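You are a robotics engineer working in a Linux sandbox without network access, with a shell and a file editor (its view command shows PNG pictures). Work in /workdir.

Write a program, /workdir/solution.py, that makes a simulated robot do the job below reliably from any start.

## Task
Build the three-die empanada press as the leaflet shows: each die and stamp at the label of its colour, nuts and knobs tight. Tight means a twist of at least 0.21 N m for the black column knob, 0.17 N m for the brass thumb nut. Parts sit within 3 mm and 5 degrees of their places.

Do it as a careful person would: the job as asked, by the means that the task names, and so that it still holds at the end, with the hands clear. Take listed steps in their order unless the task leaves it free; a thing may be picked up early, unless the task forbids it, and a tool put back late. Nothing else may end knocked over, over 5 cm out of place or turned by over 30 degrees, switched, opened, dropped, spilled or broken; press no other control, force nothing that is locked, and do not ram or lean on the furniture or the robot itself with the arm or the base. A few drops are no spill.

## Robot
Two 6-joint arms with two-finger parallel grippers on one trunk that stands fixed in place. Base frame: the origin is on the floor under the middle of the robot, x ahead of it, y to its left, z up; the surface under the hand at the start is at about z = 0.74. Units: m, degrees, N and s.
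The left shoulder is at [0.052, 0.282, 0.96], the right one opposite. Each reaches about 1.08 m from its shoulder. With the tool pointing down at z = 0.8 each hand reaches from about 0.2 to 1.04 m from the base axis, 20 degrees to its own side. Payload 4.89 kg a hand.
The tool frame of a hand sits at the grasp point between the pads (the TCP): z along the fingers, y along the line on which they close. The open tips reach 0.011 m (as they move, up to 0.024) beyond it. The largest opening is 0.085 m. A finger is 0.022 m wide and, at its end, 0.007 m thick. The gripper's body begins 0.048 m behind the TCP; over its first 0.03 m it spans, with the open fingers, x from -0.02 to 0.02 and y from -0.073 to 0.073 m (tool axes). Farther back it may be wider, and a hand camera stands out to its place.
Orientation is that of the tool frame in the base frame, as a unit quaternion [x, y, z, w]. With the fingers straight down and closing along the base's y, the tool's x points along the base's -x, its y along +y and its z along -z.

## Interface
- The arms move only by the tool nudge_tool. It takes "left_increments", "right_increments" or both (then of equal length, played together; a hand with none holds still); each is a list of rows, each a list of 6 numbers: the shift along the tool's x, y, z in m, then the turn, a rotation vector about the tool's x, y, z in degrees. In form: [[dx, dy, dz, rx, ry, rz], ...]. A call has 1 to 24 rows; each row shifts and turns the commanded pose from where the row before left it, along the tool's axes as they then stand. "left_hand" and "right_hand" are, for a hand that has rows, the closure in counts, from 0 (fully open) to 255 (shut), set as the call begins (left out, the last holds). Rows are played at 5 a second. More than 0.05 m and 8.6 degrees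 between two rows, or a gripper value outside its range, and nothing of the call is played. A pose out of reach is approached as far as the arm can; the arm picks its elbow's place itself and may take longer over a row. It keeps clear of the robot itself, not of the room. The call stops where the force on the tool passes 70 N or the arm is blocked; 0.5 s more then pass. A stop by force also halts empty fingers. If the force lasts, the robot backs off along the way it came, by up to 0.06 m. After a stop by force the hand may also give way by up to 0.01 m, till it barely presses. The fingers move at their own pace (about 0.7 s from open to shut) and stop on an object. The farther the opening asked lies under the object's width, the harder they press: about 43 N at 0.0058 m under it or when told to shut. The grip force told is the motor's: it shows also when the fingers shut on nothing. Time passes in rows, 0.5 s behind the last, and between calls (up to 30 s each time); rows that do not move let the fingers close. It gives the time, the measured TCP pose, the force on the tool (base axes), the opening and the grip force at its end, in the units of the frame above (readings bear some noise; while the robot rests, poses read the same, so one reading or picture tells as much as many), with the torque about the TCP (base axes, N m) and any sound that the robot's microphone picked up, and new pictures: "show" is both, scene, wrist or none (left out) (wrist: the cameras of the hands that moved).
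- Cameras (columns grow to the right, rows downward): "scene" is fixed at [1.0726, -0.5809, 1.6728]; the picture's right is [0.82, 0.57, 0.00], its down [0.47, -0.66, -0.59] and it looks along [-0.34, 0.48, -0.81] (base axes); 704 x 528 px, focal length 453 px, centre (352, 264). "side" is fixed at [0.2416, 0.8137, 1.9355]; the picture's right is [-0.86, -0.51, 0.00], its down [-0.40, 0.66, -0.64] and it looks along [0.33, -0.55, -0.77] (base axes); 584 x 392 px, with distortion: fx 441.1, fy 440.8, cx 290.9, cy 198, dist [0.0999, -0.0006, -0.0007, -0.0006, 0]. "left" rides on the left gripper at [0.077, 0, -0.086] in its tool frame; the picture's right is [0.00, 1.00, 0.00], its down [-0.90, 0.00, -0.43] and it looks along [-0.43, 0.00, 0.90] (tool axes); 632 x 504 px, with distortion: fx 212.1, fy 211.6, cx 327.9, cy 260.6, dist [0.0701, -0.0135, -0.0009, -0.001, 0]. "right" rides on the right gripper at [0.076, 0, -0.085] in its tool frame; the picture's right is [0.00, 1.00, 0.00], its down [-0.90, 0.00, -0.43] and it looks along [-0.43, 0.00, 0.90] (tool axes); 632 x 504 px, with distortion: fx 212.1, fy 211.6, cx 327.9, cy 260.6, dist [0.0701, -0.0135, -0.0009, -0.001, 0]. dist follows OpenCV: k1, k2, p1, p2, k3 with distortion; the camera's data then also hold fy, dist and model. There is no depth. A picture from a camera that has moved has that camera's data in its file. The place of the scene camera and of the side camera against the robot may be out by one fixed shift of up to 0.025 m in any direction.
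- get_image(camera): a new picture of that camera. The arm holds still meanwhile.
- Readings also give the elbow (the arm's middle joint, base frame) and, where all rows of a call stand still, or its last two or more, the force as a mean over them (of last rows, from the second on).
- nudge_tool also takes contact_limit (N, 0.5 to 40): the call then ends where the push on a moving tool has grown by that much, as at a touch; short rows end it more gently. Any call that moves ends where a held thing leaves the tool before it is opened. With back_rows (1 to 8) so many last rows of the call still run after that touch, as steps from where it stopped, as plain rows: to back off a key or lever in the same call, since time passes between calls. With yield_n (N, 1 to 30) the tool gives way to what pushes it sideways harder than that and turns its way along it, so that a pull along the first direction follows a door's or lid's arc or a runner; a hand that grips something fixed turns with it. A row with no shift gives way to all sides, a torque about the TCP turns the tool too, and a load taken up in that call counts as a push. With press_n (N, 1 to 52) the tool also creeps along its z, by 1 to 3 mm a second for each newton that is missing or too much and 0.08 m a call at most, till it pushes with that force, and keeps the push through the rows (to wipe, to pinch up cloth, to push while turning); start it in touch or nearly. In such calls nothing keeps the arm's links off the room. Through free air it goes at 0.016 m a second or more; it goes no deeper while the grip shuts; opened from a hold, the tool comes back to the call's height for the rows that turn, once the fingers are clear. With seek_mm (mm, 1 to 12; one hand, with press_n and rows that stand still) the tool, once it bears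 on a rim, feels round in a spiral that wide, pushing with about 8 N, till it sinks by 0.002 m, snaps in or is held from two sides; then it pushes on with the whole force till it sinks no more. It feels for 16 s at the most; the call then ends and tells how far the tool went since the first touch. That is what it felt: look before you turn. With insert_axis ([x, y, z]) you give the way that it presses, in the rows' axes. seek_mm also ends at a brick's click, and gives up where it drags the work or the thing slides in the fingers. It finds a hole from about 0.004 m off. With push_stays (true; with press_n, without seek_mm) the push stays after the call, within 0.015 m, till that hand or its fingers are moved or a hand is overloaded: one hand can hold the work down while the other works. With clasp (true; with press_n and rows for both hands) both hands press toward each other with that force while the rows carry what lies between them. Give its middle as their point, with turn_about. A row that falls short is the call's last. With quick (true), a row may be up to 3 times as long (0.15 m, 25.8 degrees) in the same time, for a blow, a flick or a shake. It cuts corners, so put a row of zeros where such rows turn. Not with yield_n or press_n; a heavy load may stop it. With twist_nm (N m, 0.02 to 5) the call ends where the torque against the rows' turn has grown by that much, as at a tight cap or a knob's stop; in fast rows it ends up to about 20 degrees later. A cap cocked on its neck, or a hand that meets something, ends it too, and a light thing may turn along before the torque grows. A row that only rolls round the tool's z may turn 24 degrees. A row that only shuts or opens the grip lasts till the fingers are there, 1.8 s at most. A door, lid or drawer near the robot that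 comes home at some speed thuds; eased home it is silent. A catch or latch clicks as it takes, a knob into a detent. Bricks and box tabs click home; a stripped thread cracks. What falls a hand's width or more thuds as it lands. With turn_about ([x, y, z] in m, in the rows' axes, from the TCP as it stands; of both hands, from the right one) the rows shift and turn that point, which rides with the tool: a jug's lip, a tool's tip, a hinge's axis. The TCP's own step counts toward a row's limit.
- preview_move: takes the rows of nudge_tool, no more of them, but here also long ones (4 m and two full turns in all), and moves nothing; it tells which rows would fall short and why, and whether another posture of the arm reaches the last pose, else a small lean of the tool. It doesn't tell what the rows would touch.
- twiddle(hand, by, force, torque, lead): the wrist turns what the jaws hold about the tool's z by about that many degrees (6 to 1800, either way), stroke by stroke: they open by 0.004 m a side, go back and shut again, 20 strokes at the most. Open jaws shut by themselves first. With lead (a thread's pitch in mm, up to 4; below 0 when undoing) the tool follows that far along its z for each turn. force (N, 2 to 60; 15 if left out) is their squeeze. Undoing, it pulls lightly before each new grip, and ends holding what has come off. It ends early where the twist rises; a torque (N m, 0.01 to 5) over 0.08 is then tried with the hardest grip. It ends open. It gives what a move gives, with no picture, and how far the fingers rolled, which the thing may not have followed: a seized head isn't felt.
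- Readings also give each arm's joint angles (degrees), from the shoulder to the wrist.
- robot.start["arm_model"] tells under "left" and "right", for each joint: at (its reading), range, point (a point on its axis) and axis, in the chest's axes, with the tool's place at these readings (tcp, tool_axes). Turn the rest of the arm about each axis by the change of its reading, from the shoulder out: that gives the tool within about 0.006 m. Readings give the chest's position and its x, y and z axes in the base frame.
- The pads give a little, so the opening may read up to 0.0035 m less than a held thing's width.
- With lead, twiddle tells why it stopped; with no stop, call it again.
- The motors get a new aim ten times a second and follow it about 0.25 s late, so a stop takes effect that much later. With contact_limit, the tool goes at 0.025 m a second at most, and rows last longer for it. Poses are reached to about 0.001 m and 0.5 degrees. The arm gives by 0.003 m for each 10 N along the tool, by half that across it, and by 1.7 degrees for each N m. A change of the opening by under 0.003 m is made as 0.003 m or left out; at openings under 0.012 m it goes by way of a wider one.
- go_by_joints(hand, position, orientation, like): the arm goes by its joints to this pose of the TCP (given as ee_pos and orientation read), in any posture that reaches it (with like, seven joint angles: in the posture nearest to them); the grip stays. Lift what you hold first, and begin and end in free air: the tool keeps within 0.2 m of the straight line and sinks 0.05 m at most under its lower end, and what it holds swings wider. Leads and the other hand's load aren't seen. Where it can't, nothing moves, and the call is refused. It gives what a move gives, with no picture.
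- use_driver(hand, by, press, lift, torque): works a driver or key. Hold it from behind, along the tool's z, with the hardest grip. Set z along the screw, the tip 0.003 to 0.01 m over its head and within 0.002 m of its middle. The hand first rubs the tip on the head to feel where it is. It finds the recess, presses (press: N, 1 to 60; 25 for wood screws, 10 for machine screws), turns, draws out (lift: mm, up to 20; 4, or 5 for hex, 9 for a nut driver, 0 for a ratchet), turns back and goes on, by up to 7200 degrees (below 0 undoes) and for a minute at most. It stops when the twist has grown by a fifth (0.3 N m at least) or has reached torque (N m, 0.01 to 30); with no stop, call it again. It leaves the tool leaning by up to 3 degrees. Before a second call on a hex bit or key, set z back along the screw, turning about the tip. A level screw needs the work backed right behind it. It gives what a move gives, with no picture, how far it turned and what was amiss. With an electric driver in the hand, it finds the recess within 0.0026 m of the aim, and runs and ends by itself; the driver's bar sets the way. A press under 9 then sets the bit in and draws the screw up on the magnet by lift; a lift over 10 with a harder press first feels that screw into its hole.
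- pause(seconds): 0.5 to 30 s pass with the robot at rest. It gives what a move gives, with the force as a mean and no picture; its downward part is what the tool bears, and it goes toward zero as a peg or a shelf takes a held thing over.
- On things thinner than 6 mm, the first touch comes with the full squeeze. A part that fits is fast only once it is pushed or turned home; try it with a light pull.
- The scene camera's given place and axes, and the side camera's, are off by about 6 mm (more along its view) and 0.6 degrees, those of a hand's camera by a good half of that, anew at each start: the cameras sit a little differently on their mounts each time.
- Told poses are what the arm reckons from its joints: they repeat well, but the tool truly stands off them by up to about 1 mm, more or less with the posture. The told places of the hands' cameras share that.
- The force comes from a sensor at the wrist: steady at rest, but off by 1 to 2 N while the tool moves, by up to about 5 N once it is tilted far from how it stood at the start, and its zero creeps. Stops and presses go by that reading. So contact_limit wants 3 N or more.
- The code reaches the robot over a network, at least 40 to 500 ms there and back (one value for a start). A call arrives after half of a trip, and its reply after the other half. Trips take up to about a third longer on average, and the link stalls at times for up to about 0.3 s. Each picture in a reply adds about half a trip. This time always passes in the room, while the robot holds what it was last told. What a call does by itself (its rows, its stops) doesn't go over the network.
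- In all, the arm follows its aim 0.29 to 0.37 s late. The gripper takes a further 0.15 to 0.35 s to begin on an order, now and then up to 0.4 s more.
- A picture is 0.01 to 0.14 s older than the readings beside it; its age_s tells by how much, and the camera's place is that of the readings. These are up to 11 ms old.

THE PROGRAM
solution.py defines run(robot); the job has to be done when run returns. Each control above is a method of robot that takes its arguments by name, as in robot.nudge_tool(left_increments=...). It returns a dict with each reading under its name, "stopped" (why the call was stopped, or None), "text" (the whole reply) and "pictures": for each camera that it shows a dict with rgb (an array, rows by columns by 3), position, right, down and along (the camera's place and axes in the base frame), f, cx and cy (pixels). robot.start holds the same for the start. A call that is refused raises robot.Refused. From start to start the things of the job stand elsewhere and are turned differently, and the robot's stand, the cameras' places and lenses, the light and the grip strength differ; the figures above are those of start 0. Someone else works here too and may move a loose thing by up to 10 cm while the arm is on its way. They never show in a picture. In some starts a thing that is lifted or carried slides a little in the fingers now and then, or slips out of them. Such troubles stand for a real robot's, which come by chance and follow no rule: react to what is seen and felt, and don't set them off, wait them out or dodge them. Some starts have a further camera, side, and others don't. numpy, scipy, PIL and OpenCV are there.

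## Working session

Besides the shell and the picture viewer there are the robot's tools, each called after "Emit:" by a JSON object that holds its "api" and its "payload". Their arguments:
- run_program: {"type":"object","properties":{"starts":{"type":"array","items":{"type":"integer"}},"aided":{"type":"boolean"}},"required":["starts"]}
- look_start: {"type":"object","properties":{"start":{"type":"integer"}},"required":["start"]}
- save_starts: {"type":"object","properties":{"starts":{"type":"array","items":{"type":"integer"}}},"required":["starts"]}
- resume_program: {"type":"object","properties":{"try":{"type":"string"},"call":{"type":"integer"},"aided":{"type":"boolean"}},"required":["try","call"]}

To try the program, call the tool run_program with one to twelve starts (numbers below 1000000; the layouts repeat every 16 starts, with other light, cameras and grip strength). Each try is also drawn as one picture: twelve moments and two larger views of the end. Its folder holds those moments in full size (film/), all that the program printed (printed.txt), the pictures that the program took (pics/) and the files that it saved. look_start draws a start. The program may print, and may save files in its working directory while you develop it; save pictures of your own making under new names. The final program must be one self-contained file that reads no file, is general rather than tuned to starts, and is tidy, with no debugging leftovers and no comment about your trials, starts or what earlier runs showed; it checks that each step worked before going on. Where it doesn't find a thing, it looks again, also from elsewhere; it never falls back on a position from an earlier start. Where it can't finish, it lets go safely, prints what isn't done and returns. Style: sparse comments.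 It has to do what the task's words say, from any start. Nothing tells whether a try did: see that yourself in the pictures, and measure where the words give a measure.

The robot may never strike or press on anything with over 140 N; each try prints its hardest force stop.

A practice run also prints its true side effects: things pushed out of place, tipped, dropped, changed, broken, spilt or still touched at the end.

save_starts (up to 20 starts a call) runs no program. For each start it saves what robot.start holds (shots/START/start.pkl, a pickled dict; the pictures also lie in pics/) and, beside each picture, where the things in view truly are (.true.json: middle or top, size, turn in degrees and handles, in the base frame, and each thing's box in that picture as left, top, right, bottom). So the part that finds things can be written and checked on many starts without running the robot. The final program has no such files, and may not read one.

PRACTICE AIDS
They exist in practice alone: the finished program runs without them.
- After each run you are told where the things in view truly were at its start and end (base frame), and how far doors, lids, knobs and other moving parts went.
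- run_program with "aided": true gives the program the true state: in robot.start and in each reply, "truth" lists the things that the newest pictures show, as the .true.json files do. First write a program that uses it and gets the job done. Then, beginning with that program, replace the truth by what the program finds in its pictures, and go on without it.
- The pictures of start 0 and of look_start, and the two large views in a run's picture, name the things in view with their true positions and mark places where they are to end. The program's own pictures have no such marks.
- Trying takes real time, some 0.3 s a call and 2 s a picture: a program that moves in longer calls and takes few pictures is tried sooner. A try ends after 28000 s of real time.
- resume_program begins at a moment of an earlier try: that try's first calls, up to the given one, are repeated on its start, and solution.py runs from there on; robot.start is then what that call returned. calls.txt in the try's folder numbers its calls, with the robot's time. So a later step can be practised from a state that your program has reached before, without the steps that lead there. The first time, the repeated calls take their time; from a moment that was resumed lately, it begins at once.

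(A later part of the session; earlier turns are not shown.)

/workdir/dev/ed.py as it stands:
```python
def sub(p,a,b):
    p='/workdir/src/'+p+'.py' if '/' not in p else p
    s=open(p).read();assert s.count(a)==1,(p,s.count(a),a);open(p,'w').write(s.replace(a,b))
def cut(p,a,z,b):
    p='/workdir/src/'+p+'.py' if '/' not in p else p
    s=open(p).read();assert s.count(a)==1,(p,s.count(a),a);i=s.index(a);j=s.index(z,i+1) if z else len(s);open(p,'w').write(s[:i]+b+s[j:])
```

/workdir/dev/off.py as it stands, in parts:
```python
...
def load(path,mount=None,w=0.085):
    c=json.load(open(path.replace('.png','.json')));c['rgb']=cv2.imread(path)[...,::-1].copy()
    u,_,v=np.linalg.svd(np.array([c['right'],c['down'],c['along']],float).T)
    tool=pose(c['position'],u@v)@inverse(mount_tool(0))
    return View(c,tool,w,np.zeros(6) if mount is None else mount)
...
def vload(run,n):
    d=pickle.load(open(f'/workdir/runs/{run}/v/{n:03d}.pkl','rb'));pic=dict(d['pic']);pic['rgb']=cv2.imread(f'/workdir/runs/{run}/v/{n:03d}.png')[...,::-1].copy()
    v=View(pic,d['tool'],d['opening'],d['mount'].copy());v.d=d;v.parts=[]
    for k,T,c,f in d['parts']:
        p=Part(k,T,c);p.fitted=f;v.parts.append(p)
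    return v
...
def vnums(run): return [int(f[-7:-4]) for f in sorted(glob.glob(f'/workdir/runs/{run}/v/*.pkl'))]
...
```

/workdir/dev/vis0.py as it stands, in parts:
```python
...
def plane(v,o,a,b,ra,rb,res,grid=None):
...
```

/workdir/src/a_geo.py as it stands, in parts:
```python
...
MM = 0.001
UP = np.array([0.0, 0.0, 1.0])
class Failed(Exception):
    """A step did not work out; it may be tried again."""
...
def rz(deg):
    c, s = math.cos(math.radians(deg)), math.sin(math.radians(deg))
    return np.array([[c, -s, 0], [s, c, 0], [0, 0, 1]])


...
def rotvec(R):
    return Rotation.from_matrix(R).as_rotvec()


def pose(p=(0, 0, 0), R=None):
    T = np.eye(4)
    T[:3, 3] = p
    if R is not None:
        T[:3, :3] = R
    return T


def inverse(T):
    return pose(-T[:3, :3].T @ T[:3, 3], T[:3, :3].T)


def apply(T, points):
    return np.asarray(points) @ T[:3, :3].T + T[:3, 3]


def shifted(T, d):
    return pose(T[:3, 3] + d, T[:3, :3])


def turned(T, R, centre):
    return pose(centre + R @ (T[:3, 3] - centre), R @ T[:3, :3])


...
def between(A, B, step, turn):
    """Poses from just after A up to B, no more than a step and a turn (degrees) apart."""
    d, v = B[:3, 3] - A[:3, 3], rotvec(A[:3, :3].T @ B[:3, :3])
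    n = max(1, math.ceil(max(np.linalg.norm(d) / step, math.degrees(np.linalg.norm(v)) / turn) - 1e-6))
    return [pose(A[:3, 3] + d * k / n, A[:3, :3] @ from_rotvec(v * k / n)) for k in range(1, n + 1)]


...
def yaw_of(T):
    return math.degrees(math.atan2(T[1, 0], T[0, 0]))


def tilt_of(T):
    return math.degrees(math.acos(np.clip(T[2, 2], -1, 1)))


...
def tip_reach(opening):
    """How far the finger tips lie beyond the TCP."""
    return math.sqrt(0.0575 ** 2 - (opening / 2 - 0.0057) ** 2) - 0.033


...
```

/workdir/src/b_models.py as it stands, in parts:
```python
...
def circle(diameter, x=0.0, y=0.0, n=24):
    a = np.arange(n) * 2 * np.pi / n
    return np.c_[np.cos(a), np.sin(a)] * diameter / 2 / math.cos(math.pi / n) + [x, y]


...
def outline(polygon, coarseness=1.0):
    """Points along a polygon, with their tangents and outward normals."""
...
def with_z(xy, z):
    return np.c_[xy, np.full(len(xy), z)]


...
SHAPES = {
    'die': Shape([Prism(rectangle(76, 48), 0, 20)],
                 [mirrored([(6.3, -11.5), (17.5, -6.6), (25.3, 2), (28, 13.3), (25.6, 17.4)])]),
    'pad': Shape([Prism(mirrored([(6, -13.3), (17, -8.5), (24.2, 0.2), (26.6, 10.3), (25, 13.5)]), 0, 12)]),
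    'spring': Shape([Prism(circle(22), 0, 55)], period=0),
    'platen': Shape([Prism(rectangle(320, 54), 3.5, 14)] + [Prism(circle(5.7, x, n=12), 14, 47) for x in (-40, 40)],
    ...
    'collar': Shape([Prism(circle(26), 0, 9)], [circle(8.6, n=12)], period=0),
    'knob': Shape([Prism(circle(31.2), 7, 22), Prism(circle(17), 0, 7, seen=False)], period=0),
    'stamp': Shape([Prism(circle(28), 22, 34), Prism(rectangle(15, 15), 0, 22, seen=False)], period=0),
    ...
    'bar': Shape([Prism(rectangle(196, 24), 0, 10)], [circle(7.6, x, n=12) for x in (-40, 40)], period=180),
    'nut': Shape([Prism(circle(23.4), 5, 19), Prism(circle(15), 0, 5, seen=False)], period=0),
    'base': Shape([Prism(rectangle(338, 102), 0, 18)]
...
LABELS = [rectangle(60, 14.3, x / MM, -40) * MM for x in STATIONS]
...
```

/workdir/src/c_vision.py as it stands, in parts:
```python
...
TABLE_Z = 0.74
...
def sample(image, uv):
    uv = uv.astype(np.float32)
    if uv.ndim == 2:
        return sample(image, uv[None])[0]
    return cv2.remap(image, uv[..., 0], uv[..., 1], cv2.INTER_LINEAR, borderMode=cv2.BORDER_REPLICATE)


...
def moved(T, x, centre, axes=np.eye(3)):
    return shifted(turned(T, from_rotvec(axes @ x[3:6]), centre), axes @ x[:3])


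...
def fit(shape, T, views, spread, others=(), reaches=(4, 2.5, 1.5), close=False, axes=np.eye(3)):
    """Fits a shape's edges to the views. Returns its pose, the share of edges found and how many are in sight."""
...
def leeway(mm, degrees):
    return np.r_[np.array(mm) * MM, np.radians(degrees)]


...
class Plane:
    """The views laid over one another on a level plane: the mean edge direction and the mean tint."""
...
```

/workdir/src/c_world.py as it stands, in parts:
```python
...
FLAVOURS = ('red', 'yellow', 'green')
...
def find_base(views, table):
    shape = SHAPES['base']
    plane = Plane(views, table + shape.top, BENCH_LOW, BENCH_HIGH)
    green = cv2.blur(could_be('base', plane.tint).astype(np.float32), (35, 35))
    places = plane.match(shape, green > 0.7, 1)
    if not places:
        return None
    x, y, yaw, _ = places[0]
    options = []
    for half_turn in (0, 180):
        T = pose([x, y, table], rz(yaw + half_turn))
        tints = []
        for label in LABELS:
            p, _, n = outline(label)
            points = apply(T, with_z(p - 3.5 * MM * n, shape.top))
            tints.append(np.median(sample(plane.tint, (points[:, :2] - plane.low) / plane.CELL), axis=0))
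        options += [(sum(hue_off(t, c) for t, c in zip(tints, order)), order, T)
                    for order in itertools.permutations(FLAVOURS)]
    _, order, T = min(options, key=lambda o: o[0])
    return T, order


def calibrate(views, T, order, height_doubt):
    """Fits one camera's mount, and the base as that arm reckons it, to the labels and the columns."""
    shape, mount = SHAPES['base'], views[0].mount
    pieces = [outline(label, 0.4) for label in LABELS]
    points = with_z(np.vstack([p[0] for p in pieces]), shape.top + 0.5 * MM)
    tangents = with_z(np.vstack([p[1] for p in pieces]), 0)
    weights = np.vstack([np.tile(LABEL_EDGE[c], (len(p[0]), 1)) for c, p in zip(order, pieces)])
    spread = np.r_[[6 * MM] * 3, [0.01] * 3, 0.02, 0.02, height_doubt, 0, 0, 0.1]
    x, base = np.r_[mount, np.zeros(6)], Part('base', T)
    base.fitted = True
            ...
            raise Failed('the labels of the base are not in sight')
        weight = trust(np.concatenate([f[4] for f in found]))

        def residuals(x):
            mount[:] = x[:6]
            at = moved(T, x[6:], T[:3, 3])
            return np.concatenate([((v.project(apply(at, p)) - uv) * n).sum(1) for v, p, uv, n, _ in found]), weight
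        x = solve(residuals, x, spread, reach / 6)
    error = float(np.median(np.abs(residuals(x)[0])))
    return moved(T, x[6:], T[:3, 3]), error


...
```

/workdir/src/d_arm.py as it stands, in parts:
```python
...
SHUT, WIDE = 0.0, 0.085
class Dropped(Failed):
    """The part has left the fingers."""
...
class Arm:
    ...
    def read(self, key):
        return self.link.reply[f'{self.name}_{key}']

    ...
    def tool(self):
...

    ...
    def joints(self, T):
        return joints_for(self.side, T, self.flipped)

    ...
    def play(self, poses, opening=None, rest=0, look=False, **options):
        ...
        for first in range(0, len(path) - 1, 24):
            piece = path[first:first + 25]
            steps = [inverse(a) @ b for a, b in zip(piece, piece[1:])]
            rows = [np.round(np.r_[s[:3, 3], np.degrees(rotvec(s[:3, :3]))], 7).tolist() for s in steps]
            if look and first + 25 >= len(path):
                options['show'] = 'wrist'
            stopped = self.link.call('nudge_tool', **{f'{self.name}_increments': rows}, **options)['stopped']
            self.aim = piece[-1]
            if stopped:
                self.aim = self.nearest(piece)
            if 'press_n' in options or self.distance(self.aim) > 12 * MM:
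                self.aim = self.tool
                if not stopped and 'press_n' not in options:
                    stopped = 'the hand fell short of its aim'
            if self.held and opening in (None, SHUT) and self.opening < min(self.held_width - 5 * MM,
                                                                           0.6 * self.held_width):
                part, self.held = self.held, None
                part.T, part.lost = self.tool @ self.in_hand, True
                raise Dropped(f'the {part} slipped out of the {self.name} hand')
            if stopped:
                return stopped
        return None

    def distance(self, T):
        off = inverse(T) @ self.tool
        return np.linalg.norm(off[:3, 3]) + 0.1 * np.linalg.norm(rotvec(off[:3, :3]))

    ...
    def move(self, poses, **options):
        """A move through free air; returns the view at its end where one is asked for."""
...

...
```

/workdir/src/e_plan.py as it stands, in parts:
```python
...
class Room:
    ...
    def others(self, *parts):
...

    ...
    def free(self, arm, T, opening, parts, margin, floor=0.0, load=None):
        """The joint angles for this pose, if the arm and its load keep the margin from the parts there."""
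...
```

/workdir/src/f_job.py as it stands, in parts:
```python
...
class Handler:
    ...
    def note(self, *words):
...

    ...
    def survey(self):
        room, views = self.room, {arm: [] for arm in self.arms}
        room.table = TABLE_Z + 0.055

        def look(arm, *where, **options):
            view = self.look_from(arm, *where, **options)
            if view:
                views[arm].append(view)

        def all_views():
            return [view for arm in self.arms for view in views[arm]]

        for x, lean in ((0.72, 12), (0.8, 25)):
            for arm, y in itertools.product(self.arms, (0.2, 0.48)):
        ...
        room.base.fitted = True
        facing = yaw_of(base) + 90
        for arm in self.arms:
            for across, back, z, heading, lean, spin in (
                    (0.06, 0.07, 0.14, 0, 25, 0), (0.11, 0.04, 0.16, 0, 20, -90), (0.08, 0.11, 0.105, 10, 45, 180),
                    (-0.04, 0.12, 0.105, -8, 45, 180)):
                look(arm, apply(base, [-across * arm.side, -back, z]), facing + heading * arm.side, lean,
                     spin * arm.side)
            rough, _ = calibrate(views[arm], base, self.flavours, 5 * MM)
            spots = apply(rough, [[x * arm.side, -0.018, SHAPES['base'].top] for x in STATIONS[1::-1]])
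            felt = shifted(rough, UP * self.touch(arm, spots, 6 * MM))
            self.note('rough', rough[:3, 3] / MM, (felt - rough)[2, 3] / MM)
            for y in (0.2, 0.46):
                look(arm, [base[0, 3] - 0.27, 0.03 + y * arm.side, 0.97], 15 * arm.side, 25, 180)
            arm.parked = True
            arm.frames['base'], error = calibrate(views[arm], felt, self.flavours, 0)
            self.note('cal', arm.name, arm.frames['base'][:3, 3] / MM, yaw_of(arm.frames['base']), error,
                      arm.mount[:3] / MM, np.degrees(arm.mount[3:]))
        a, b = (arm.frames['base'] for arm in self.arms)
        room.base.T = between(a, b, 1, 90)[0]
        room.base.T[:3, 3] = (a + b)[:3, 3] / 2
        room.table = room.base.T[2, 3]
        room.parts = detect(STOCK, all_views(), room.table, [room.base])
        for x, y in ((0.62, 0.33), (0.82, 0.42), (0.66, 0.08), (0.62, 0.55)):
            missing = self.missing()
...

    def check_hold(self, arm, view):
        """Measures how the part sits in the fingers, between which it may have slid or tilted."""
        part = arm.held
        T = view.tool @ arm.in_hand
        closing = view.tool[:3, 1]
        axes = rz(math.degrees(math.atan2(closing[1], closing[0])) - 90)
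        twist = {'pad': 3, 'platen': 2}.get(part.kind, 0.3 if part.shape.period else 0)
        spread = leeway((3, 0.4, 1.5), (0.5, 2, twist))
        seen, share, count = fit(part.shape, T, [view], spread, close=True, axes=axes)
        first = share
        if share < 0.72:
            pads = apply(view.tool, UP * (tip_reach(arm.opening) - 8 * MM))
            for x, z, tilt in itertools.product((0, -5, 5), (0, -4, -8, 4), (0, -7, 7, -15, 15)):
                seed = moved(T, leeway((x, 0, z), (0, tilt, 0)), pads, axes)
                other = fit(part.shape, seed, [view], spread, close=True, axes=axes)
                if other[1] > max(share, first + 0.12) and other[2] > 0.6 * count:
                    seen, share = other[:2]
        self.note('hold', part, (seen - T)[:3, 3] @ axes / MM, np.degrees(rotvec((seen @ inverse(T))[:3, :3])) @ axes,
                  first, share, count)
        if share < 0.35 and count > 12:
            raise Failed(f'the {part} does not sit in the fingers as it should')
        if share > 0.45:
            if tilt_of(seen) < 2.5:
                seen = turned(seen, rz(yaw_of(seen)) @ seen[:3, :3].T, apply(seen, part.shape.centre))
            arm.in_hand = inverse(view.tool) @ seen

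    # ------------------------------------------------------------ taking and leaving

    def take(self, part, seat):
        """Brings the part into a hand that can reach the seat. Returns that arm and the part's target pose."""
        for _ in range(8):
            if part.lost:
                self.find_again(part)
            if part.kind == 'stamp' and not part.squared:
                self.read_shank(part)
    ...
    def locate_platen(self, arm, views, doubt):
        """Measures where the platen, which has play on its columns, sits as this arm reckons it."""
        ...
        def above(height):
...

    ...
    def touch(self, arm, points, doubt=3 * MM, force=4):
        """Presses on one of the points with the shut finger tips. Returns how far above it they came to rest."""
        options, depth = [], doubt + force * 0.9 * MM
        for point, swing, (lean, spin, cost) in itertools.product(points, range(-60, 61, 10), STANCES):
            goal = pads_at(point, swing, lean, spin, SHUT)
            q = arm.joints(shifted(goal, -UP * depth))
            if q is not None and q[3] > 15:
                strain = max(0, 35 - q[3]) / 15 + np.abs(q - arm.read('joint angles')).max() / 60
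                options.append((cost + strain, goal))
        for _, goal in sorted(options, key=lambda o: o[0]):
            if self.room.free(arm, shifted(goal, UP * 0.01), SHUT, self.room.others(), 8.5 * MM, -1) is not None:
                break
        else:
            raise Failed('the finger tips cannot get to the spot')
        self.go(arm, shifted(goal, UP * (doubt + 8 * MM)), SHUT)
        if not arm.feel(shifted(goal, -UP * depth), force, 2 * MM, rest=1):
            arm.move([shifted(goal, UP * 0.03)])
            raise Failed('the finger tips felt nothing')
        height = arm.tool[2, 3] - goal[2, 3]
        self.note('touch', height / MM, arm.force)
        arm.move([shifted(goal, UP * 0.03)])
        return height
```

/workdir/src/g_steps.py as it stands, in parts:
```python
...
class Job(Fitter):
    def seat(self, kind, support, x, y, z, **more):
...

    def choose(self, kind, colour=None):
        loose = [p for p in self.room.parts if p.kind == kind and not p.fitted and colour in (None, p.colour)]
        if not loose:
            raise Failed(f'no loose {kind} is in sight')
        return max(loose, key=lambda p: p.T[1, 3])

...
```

```bash
cd /workdir; cat > /tmp/e.py <<'E'
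exec(open('dev/ed.py').read())
sub('b_models',"circle(31.2)","circle(30)")
sub('b_models',"circle(23.4)","circle(22.7)")
cut('c_world','    x, y, yaw, _ = places[0]','def calibrate','''    x, y, yaw, _ = places[0]
    _, T, tints = max((find_labels(plane, pose([x, y, table], rz(yaw + turn))) for turn in (0, 180)),
                      key=lambda found: found[0])
    return T, min(itertools.permutations(FLAVOURS), key=lambda order: sum(map(hue_off, tints, order)))


def find_labels(plane, T):
    """Shifts the base to where its labels stand out most. Returns their contrast, that pose and their tints."""
    shifts = np.mgrid[-24:25:1.5, -24:25:1.5].reshape(2, -1).T * MM
    p, _, n = map(np.vstack, zip(*(outline(label) for label in LABELS)))
    inside, outside = (sample(plane.tint, (apply(T, with_z(p + d * MM * n, 0))[:, :2] + shifts[:, None] - plane.low)
                              / plane.CELL)[..., 1:] for d in (-2.5, 2.5))
    ground = np.median(outside, axis=1, keepdims=True)
    contrast = (np.linalg.norm(inside - ground, axis=2) - np.linalg.norm(outside - ground, axis=2)).mean(1)
    best = contrast.argmax()
    tints = [np.r_[0, np.median(part, axis=0)] for part in np.split(inside[best], len(LABELS))]
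    return contrast[best], shifted(T, np.r_[shifts[best], 0]), tints


''')
sub('c_world','''"""Fits one camera's mount, and the base as that arm reckons it, to the labels and the columns."""''','''"""Fits one camera's mount, and the base as that arm reckons it, to the labels."""''')
sub('c_world',"""    error = float(np.median(np.abs(residuals(x)[0])))
    return moved(T, x[6:], T[:3, 3]), error""","""    if np.median(np.abs(residuals(x)[0])) > 0.6 or np.abs(mount[:3]).max() > 0.02:
        raise Failed('the pictures of the labels do not agree')
    return moved(T, x[6:], T[:3, 3])""")
sub('f_job',"        room.table = TABLE_Z + 0.055\n","        room.table, room.base, room.parts = TABLE_Z + 0.055, None, []\n        for arm in self.arms:\n            arm.mount[:] = 0\n")
sub('f_job',"            rough, _ = calibrate(views[arm], base, self.flavours, 5 * MM)\n","""            near = Plane(views[arm][2:], base[2, 3] + SHAPES['base'].top, base[:2, 3] - 0.2, base[:2, 3] + 0.2)
            room.base.T = rough = calibrate(views[arm], find_labels(near, base)[1], self.flavours, 5 * MM)
""")
sub('f_job',"arm.frames['base'], error = calibrate","arm.frames['base'] = calibrate")
sub('f_job',"yaw_of(arm.frames['base']), error,","yaw_of(arm.frames['base']),")
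sub('f_job',"shifted(goal, UP * 0.01), SHUT, self.room.others(), 8.5 * MM, -1)","shifted(goal, UP * 0.01), SHUT, self.room.others(), 7.5 * MM, -1)")
cut('d_arm',"            if self.held and opening in","            if stopped:\n                return","""            if self.held:
                self.check_grip(stopped)
""")
sub('d_arm',"    def distance(self, T):",'''    def check_grip(self, stopped):
        if 'left the tool' in (stopped or '') or self.opening < min(self.held_width - 5 * MM, 0.6 * self.held_width):
            part, self.held = self.held, None
            part.T, part.lost = self.tool @ self.in_hand, True
            raise Dropped(f'the {part} slipped out of the {self.name} hand')

    def distance(self, T):''')
cut('f_job','    def check_hold','    # ------------------------------------------------------------ taking','''    def check_hold(self, arm, view):
        """Measures how the part sits in the fingers. Returns whether that is about as it was taken to."""
        part = arm.held
        T = view.tool @ arm.in_hand
        closing = view.tool[:3, 1]
        axes = rz(math.degrees(math.atan2(closing[1], closing[0])) - 90)
        twist = {'pad': 3, 'platen': 2}.get(part.kind, 0.3 if part.shape.period else 0)
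        spread = leeway((3, 0.4, 1.5), (0.5, 2, twist))
        seen, share, count = fit(part.shape, T, [view], spread, close=True, axes=axes)
        first = share
        if share < 0.56:
            pads = apply(view.tool, UP * (tip_reach(arm.opening) - 8 * MM))
            tilts = (0, -5, 5, -11, 11) if part.shape.period else (0,)
            turns = {'pad': (0, -8, 8), 'platen': np.arange(-18, 19, 1.5)}.get(part.kind, (0,))
            for x, tilt, turn in itertools.product((0, -4, 4, -8, 8) if len(turns) < 4 else (0,), tilts, turns):
                seed = moved(T, leeway((x, 0, 0), (0, tilt, turn)), pads, axes)
                other = fit(part.shape, seed, [view], spread, close=True, axes=axes)
                if other[1] > max(share, first + 0.15) and other[2] > 0.6 * count:
                    seen, share = other[:2]
        self.note('hold', part, (seen - T)[:3, 3] @ axes / MM, np.degrees(rotvec((seen @ inverse(T))[:3, :3])) @ axes,
                  first, share, count)
        if share < 0.35 and count > 12:
            raise Failed(f'the {part} does not sit in the fingers as it should')
        if share < 0.45:
            return True
        if tilt_of(seen) < 2.5:
            seen = turned(seen, rz(yaw_of(seen)) @ seen[:3, :3].T, apply(seen, part.shape.centre))
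        arm.in_hand = inverse(view.tool) @ seen
        return np.linalg.norm(apply(seen, part.shape.corners) - apply(T, part.shape.corners), axis=1).max() < 5 * MM

''')
sub('f_job',"""            if view:
                self.check_hold(arm, view)
                if seat.support == 'platen':
                    self.locate_platen(arm, [view], 0.5)
            if arm.joints(above(seat.release)) is None or tilt_of(arm.tool @ arm.in_hand) > 12:
                raise Failed(f'the {part} has slid too far in the fingers')
""","""            for _ in range(3):
                if not view or self.check_hold(arm, view):
                    break
                if self.room.free(arm, above(seat.release + 2 * MM), arm.opening, self.room.others(), 0) is None:
                    raise Failed(f'the {part} has slid too far in the fingers')
                view = arm.move(between(arm.aim, above(seat.entry + 12 * MM), 3 * MM, 1), look=True)
            if view and seat.support == 'platen':
                self.locate_platen(arm, [view], 0.5)
""")
sub('g_steps',"key=lambda p: p.T[1, 3])","key=lambda p: (p.lost, p.T[1, 3]))")
E
python3 /tmp/e.py; cd dev; cat > /tmp/a.py <<'E'
exec(open('off.py').read())
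B=pickle.load(open('bases.pkl','rb'))
for run in sorted(glob.glob('../runs/023_*')+glob.glob('../runs/015_*')):
  run=run.split('/')[-1];s=int(run.split('start')[1]);ns=vnums(run)[:16];vs=[vload(run,n) for n in ns]
  for v in vs: v.mount[:]=0
  T,o=find_base(vs[:4],TABLE_Z);out=f'{s} {((T[:2,3]-B[s%16])/MM).round(1)} {yaw_of(T):.1f} {"".join(c[0] for c in o)}'
  for arm in('left','right'):
    mine=[v for v in vs[:4] if v.d['arm']==arm]+[v for v in vs[4:] if v.d['arm']==arm and v.opening>0.08][:4]
    if len(mine)<6 or (arm=='right' and s in(22,24,31)): continue
    m=np.zeros(6)
    for v in mine: v.mount=m
    near=Plane(mine[2:],T[2,3]+0.018,T[:2,3]-0.2,T[:2,3]+0.2);c,S,_=find_labels(near,T)
    try: R=calibrate(mine,S,o,5*MM);out+=f' | {c:.2f} {((S[:2,3]-B[s%16])/MM).round(1)} {((R[:3,3]-np.r_[B[s%16],0.74])/MM).round(1)}'
    except Failed as e: out+=' | '+str(e)
  print(out)
E
python3 /tmp/a.py
```

```text
0 [-1.1 -2.3] -90.4 ryg | 0.53 [-1.1 -0.8] [-0.6  0.  -0.2] | 0.36 [ 0.4 -2.3] [ 1.  -0.2  0.4]
13 [-1.1 -1.6] -90.4 ryg | 0.48 [-1.1 -1.6] [-1.4 -0.7  0.5] | 0.43 [-2.6 -0.1] [-1.8 -1.3  0. ]
14 [-4.5 -5.5] -90.4 ryg | 0.34 [-3.  -2.5] [-1.9 -2.3  0.4] | 0.38 [-1.5 -7. ] [-1.8 -1.9  1. ]
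2 [2.3 0. ] -89.4 ryg | 0.48 [ 0.8 -1.5] [ 1.  -0.6 -0.2] | 0.30 [ 3.8 -3. ] [-0.6 -1.   0.7]
17 [ 3.2 -0.8] -90.4 ryg | 0.49 [ 0.2 -0.8] [-0.8 -0.5  0.8] | 0.29 [-2.8 -0.8] [-0.3  0.5  0.9]
19 [-1.7  0.9] -90.4 ryg | 0.33 [ 2.8 -5.1] [-0.1  0.   0.6] | 0.39 [-1.7 -2.1] [ 0.1 -1.2 -0.6]
20 [ 4.7 -0.4] -89.4 ryg | 0.36 [ 1.7 -0.4] [-1.   0.2  1.6] | 0.26 [-1.3  1.1] [ 0.3 -1.2  1.2]
21 [1.3 5.1] -90.4 ryg | 0.33 [-0.2  0.6] [0.5 1.  0.1] | 0.34 [1.3 2.1] [-0.5 -0.9  0.5]
22 [-6.1 -3.8] -90.4 ryg | 0.31 [ 4.4 -2.3] [ 0.8 -1.5  0.8]
23 [-1.7  0.9] -89.4 ryg | 0.47 [-0.2 -0.6] [-0.4 -0.8 -0.7] | 0.36 [-3.2 -0.6] [-0.8  0.   0.6]
24 [ 5.5 -2.5] -90.4 ryg | 0.42 [-2. -1.] [ 0.3 -0.8 -2.1]
25 [-3.2 -0.8] -90.4 ryg | 0.43 [-0.2 -0.8] [-1.5 -0.1  1.1] | 0.38 [-0.2 -2.3] [-0.2  0.4 -0.2]
26 [1.9 1.2] -89.4 ryg | 0.51 [1.9 1.2] [0.5 1.1 0.8] | 0.28 [-2.6  2.7] [-0.6 -0.8 -0.4]
27 [-4.9 -2.5] -90.4 ryg | 0.43 [ 1.1 -1. ] [-0.5 -0.   1.4] | 0.35 [ 2.6 -2.5] [0.9 0.  0.5]
28 [ 1.3 -3.1] -90.4 ryg | 0.37 [-3.2 -1.6] [-1.  -0.8 -0.1] | 0.28 [1.3 4.4] [-0.8 -0.3  0.2]
31 [-6.8 -1.6] -89.4 ryg | 0.19 [5.2 1.4] [-0.2 -0.1  0.4]
```

```bash
cd /workdir; wc -l src/*.py dev/*.py; cat src/a_geo.py src/b_models.py
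```

```text
   162 src/a_geo.py
   167 src/b_models.py
   210 src/c_vision.py
   144 src/c_world.py
   132 src/d_arm.py
   254 src/e_plan.py
   400 src/f_job.py
   162 src/f_more.py
   130 src/g_steps.py
    16 dev/ba0.py
    27 dev/ba1.py
    36 dev/cam.py
    23 dev/col0.py
    57 dev/dry.py
    23 dev/e1.py
    25 dev/e2.py
    21 dev/e3.py
     6 dev/ed.py
    25 dev/fake.py
    62 dev/hook.py
    34 dev/kin.py
    40 dev/lib0.py
    63 dev/lib1.py
    10 dev/lib2.py
    18 dev/m1.py
    15 dev/mont.py
    47 dev/off.py
    11 dev/s_hand.py
    12 dev/s_hit.py
    31 dev/s_knob.py
    16 dev/s_tq.py
    15 dev/t1.py
    17 dev/t2.py
    49 dev/vis0.py
  2460 total
"""Assembles the three-die empanada press, guided by the two hand cameras and the wrist force."""
import contextlib
import functools
import itertools
import math

import cv2
import numpy as np
from scipy.spatial.distance import cdist
from scipy.spatial.transform import Rotation

MM = 0.001
UP = np.array([0.0, 0.0, 1.0])


class Failed(Exception):
    """A step did not work out; it may be tried again."""


# ---------------------------------------------------------------- frames

def rx(deg):
    c, s = math.cos(math.radians(deg)), math.sin(math.radians(deg))
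    return np.array([[1, 0, 0], [0, c, -s], [0, s, c]])


def ry(deg):
    c, s = math.cos(math.radians(deg)), math.sin(math.radians(deg))
    return np.array([[c, 0, s], [0, 1, 0], [-s, 0, c]])


def rz(deg):
    c, s = math.cos(math.radians(deg)), math.sin(math.radians(deg))
    return np.array([[c, -s, 0], [s, c, 0], [0, 0, 1]])


def from_rotvec(v):
    return cv2.Rodrigues(np.array(v, float))[0]


def rotvec(R):
    return Rotation.from_matrix(R).as_rotvec()


def pose(p=(0, 0, 0), R=None):
    T = np.eye(4)
    T[:3, 3] = p
    if R is not None:
        T[:3, :3] = R
    return T


def inverse(T):
    return pose(-T[:3, :3].T @ T[:3, 3], T[:3, :3].T)


def apply(T, points):
    return np.asarray(points) @ T[:3, :3].T + T[:3, 3]


def shifted(T, d):
    return pose(T[:3, 3] + d, T[:3, :3])


def turned(T, R, centre):
    return pose(centre + R @ (T[:3, 3] - centre), R @ T[:3, :3])


def spun(T, deg, centre):
    return turned(T, rz(deg), centre)


def between(A, B, step, turn):
    """Poses from just after A up to B, no more than a step and a turn (degrees) apart."""
    d, v = B[:3, 3] - A[:3, 3], rotvec(A[:3, :3].T @ B[:3, :3])
    n = max(1, math.ceil(max(np.linalg.norm(d) / step, math.degrees(np.linalg.norm(v)) / turn) - 1e-6))
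    return [pose(A[:3, 3] + d * k / n, A[:3, :3] @ from_rotvec(v * k / n)) for k in range(1, n + 1)]


def wrap(deg, period=360):
    return (deg + period / 2) % period - period / 2


def yaw_of(T):
    return math.degrees(math.atan2(T[1, 0], T[0, 0]))


def tilt_of(T):
    return math.degrees(math.acos(np.clip(T[2, 2], -1, 1)))


def apart(A, B):
    return float(np.linalg.norm(A[:2, 3] - B[:2, 3]))


def tool_axes(heading, lean, spin):
    """Fingers leaning towards a heading. Spin 0 has the camera below the hand, 180 above it."""
    return rz(heading) @ ry(-lean) @ rz(spin) @ np.diag([-1.0, 1.0, -1.0])


# ---------------------------------------------------------------- arm and gripper

JOINT_LOW = np.array([-168, -93, 0, 8, -64, -168, -173.5])
JOINT_HIGH = np.array([168, 110, 0, 162, 271, 168, 173.5])
UPPER_ARM, FOREARM, WRIST_OFFSET, WRIST_LINK, HAND = 0.425, 0.392, 0.134, 0.1, 0.242
FLIP_TOOL = np.diag([-1.0, 1.0, -1.0])


def shoulder(side):
    return np.array([0.06, 0.42 * side, 0.96])


def joints_for(side, T, flipped=False):
    """Joint angles for a tool pose, or None where it is out of reach."""
    w = T[:3, 3] - HAND * T[:3, 2] - shoulder(side)
    r = math.hypot(w[0], w[1])
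    if r < 0.25:
        return None
    pan = math.degrees(math.atan2(w[1], w[0]) + side * math.asin(WRIST_OFFSET / r))
    M = rz(-pan) @ T[:3, :3] @ FLIP_TOOL
    sway = math.degrees(math.asin(max(-1.0, min(1.0, -M[1, 2]))))
    pitch = math.degrees(math.atan2(M[0, 2], M[2, 2]))
    roll = math.degrees(math.atan2(M[1, 0], M[1, 1]))
    if flipped:
        sway, pitch, roll = 180 - sway, pitch + 180, roll + 180
    u = math.sqrt(r * r - WRIST_OFFSET ** 2) - WRIST_LINK * math.cos(math.radians(pitch))
    v = w[2] + WRIST_LINK * math.sin(math.radians(pitch))
    c = (u * u + v * v - UPPER_ARM ** 2 - FOREARM ** 2) / (2 * UPPER_ARM * FOREARM)
    if abs(c) > 1:
        return None
    bend = math.acos(c)
    lift = math.atan2(u, v) - math.atan2(FOREARM * math.sin(bend), UPPER_ARM + FOREARM * c)
    lift, bend = math.degrees(lift), math.degrees(bend)
    q = np.array([-side * pan, lift, 0, bend, (lift + bend - pitch + 76) % 360 - 76,
                  wrap(90 + side * sway), wrap(side * roll)])
    return q if (q >= JOINT_LOW).all() and (q <= JOINT_HIGH).all() else None


def arm_at(side, q):
    """The tool pose, and balls (x, y, z, radius) that cover the forearm and the wrist."""
    A = rz(-side * q[0])
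    B = A @ ry(q[1] + q[3] - q[4])
    R = B @ rx(side * (q[5] - 90)) @ rz(side * q[6]) @ FLIP_TOOL
    elbow = shoulder(side) + A @ ry(q[1])[:, 2] * UPPER_ARM
    forearm_end = elbow + A @ ry(q[1] + q[3])[:, 2] * FOREARM
    knuckle = forearm_end - side * WRIST_OFFSET * A[:, 1]
    wrist = knuckle + WRIST_LINK * B[:, 0]
    chain = [(elbow, forearm_end, 0.05), (forearm_end + side * 0.02 * A[:, 1], knuckle, 0.046),
             (knuckle - 0.03 * B[:, 0], wrist, 0.047), (wrist - 0.02 * R[:, 2], wrist + 0.11 * R[:, 2], 0.046)]
    f = np.linspace(0, 1, 6)[:, None]
    balls = np.vstack([np.c_[a + (b - a) * f, np.full(6, r)] for a, b, r in chain])
    return pose(wrist + HAND * R[:, 2], R), balls


def tip_reach(opening):
    """How far the finger tips lie beyond the TCP."""
    return math.sqrt(0.0575 ** 2 - (opening / 2 - 0.0057) ** 2) - 0.033


def counts(opening):
    return int(np.clip(round(255 * (1 - opening / 0.085)), 0, 255))


# ---------------------------------------------------------------- shapes of the parts

def rectangle(w, h, x=0.0, y=0.0):
    return np.array([[-w, -h], [w, -h], [w, h], [-w, h]]) / 2 + [x, y]


def circle(diameter, x=0.0, y=0.0, n=24):
    a = np.arange(n) * 2 * np.pi / n
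    return np.c_[np.cos(a), np.sin(a)] * diameter / 2 / math.cos(math.pi / n) + [x, y]


def mirrored(half):
    return np.array(half + [(-x, y) for x, y in reversed(half)], float)


def outline(polygon, coarseness=1.0):
    """Points along a polygon, with their tangents and outward normals."""
    points, tangents = [], []
    for a, b in zip(polygon, np.roll(polygon, -1, 0)):
        length = np.linalg.norm(b - a)
        n = max(1, round(min(length / (3.5 * MM), math.sqrt(length / (0.3 * MM))) / coarseness))
        points += [a + (b - a) * (k + 0.5) / n for k in range(n)]
        tangents += [(b - a) / length] * n
    tangents = np.array(tangents)
    return np.array(points), tangents, tangents[:, ::-1] * [1, -1]


def with_z(xy, z):
    return np.c_[xy, np.full(len(xy), z)]


class Prism:
    """An upright convex prism, given in mm. The upright edges of a smooth one show only in its outline."""

    def __init__(self, polygon, z0, z1, seen=True, smooth=False):
        self.polygon, self.z0, self.z1, self.seen = np.array(polygon) * MM, z0 * MM, z1 * MM, seen
        self.smooth = smooth or len(polygon) > 8
        side = np.roll(self.polygon, -1, 0) - self.polygon
        self.normals = side[:, ::-1] * [1, -1] / np.linalg.norm(side, axis=1, keepdims=True)
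        self.planes = np.vstack([with_z(self.normals, 0), UP, -UP])
        self.offsets = np.r_[(self.normals * self.polygon).sum(1), self.z1, -self.z0]
        self.corners = np.vstack([with_z(self.polygon, self.z0), with_z(self.polygon, self.z1)])
        self.low, self.high = self.corners.min(0), self.corners.max(0)

    def edges(self):
        """Rows of: point, tangent, the normals of the two faces that meet there, and whether they crease."""
        p, t, n = outline(self.polygon)
        rows = [np.c_[with_z(p, z), with_z(t, 0), with_z(n, 0), np.tile(face, (len(p), 1)), np.ones(len(p))]
                for z, face in ((self.z1, UP), (self.z0, -UP))]
        count = max(2, min(8, round((self.z1 - self.z0) / (4 * MM))))
        m = len(self.polygon)
        for k in range(count):
            z = self.z0 + (self.z1 - self.z0) * (k + 0.5) / count
            rows.append(np.c_[with_z(self.polygon, z), np.tile(UP, (m, 1)), with_z(self.normals, 0),
                              with_z(np.roll(self.normals, 1, 0), 0), np.full(m, not self.smooth)])
        return np.vstack(rows)

    def hides(self, points, eye, margin):
        """Which of the points lie behind this prism, grown by the margin, as seen from the eye."""
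        gap = self.offsets + margin - points @ self.planes.T
        rate = (eye - points) @ self.planes.T
        t = gap / np.where(np.abs(rate) < 1e-12, 1e-12, rate)
        enter = np.where(rate < 0, t, 0).max(1)
        leave = np.where(rate >= 0, t, 1).min(1)
        return leave > np.maximum(enter, 0)

    def distance(self, points):
        flat = (points[:, :2] @ self.normals.T - self.offsets[:-2]).max(1)
        if not self.smooth:
            box = np.maximum(self.low[:2] - points[:, :2], points[:, :2] - self.high[:2])
            flat = np.where((box > 0).all(1), np.hypot(box[:, 0], box[:, 1]), flat)
        tall = np.maximum(self.z0 - points[:, 2], points[:, 2] - self.z1)
        return np.where((flat > 0) & (tall > 0), np.hypot(flat, tall), np.maximum(flat, tall))


class Shape:
    """Prisms, the first being the main body, and outlines (marks) on its top face."""

    def __init__(self, prisms, marks=(), period=360):
        self.prisms, self.period = prisms, period
        body = prisms[0]
        self.top, self.height = body.z1, max(p.z1 for p in prisms)
        self.marks = [np.array(m) * MM for m in marks]
        rows = [p.edges() for p in prisms if p.seen]
        for p, t, _ in map(outline, self.marks):
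            rows.append(np.c_[with_z(p, self.top), with_z(t, 0), np.tile([0, 0, 1, 0, 0, 1, 1], (len(p), 1))])
        self.edges = np.vstack(rows)
        self.corners = np.vstack([p.corners for p in prisms])
        self.radius = float(np.linalg.norm(self.corners[:, :2], axis=1).max())
        self.centre = np.array([0, 0, self.height / 2])
        face = outline(body.polygon)
        self.face = with_z(face[0] - 3 * MM * face[2], self.top)

    def edges_seen(self, eye):
        e = self.edges
        a, b = (((eye - e[:, :3]) * e[:, k:k + 3]).sum(1) > 0 for k in (6, 9))
        e = e[(a != b) | (a & b & (e[:, 12] > 0))]
        if len(self.prisms) > 1:
            e = e[~np.any([p.hides(e[:, :3], eye, -0.3 * MM) for p in self.prisms], 0)]
        return e[:, :3], e[:, 3:6]


STATIONS = (-80 * MM, 0.0, 80 * MM)
COLUMNS = (-145 * MM, 145 * MM)
STUDS = (-40 * MM, 40 * MM)
PLATEN_Z = 68 * MM
SHAPES = {
    'die': Shape([Prism(rectangle(76, 48), 0, 20)],
                 [mirrored([(6.3, -11.5), (17.5, -6.6), (25.3, 2), (28, 13.3), (25.6, 17.4)])]),
    'pad': Shape([Prism(mirrored([(6, -13.3), (17, -8.5), (24.2, 0.2), (26.6, 10.3), (25, 13.5)]), 0, 12)]),
    'spring': Shape([Prism(circle(22), 0, 55)], period=0),
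    'platen': Shape([Prism(rectangle(320, 54), 3.5, 14)] + [Prism(circle(5.7, x, n=12), 14, 47) for x in (-40, 40)],
                    [circle(16.8, -145, n=16), circle(12.8, 145, n=16), [(-125, 0), (-115, -22), (-105, 0)]]
                    + [rectangle(17.8, 17.8, x) for x in (-80, 0, 80)]),
    'collar': Shape([Prism(circle(26), 0, 9)], [circle(8.6, n=12)], period=0),
    'knob': Shape([Prism(circle(30), 7, 22), Prism(circle(17), 0, 7, seen=False)], period=0),
    'stamp': Shape([Prism(circle(28), 22, 34), Prism(rectangle(15, 15), 0, 22, seen=False)], period=0),
    'shank': Shape([Prism(rectangle(14.9, 14.9), 0.5, 22, smooth=True), Prism(circle(28), 22, 34, seen=False)],
                   period=90),
    'bar': Shape([Prism(rectangle(196, 24), 0, 10)], [circle(7.6, x, n=12) for x in (-40, 40)], period=180),
    'nut': Shape([Prism(circle(22.7), 5, 19), Prism(circle(15), 0, 5, seen=False)], period=0),
    'base': Shape([Prism(rectangle(338, 102), 0, 18)]
                  + [Prism(circle(d, x), 18, 83) for d, x in ((15, -145), (11, 145))]
                  + [Prism(circle(7, x, n=12), 83, 103) for x in (-145, 145)], period=180),
}
LABELS = [rectangle(60, 14.3, x / MM, -40) * MM for x in STATIONS]

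# Carries prisms whose outline is drawn in the tool's y and z, and whose height runs along its x.
FINGER_PLANE = pose(R=np.array([[0.0, 0, 1], [1, 0, 0], [0, 1, 0]]))


def finger_prisms(opening):
    """The gripper as prisms, beginning with the two finger tips."""
    w, t = opening / 2 / MM, tip_reach(opening) / MM
    pieces = [([(w, t), (w, t - 38), (w + 15, t - 38), (w + 7.5, t)], 11),
              ([(w + 2, t - 37), (w + 2, t - 52), (w + 31, t - 64), (w + 29, t - 52), (w + 15, t - 30)], 14),
              ([(w + 1, t - 42), (7, -60), (7, -74), (w + 14, -74), (w + 14, t - 42)], 20),
              ([(w + 12, t - 39), (w + 31, t - 58), (62 + w / 4, -72), (60, -88), (20, -88)], 14)]
    prisms = [Prism(cv2.convexHull(np.float32(points) * np.float32([side, 1]))[:, 0].astype(float), -half, half)
              for points, half in pieces for side in (1, -1)]
    return prisms + [Prism(rectangle(76, 38, 0, -115), -38, 38), Prism(rectangle(70, 48, 0, -72), -20, 20),
                     Prism(rectangle(34, 38, 0, -101), -55, -30)]


@functools.lru_cache(maxsize=None)
def hand_balls(opening_mm):
    """Balls that cover the gripper and its camera, as rows (x, y, z, radius) in the tool frame."""
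    balls = [[0.075, y, -0.102, 0.03] for y in (-0.015, 0.015)] + [[0.045, 0, -0.115, 0.025]]
    for k, prism in enumerate(finger_prisms(opening_mm * MM)):
        step, radius = (5.6 * MM, 0) if k < 2 else (10 * MM, 3 * MM)
        ring = np.vstack([np.linspace(a, b, math.ceil(np.linalg.norm(b - a) / step), endpoint=False)
                          for a, b in zip(prism.polygon, np.roll(prism.polygon, -1, 0))])
        for x in np.linspace(prism.z0, prism.z1, math.ceil((prism.z1 - prism.z0) / step) + 1):
            balls += [[x, y, z, radius] for y, z in ring]
    return np.array(balls)


class Part:
    def __init__(self, kind, T, colour=None):
        self.kind, self.shape, self.T, self.colour = kind, SHAPES[kind], T, colour
        self.fitted = self.lost = self.squared = False
        self.turned = 0.0

    def __str__(self):
        return f'{self.colour} {self.kind}' if self.colour else self.kind
```

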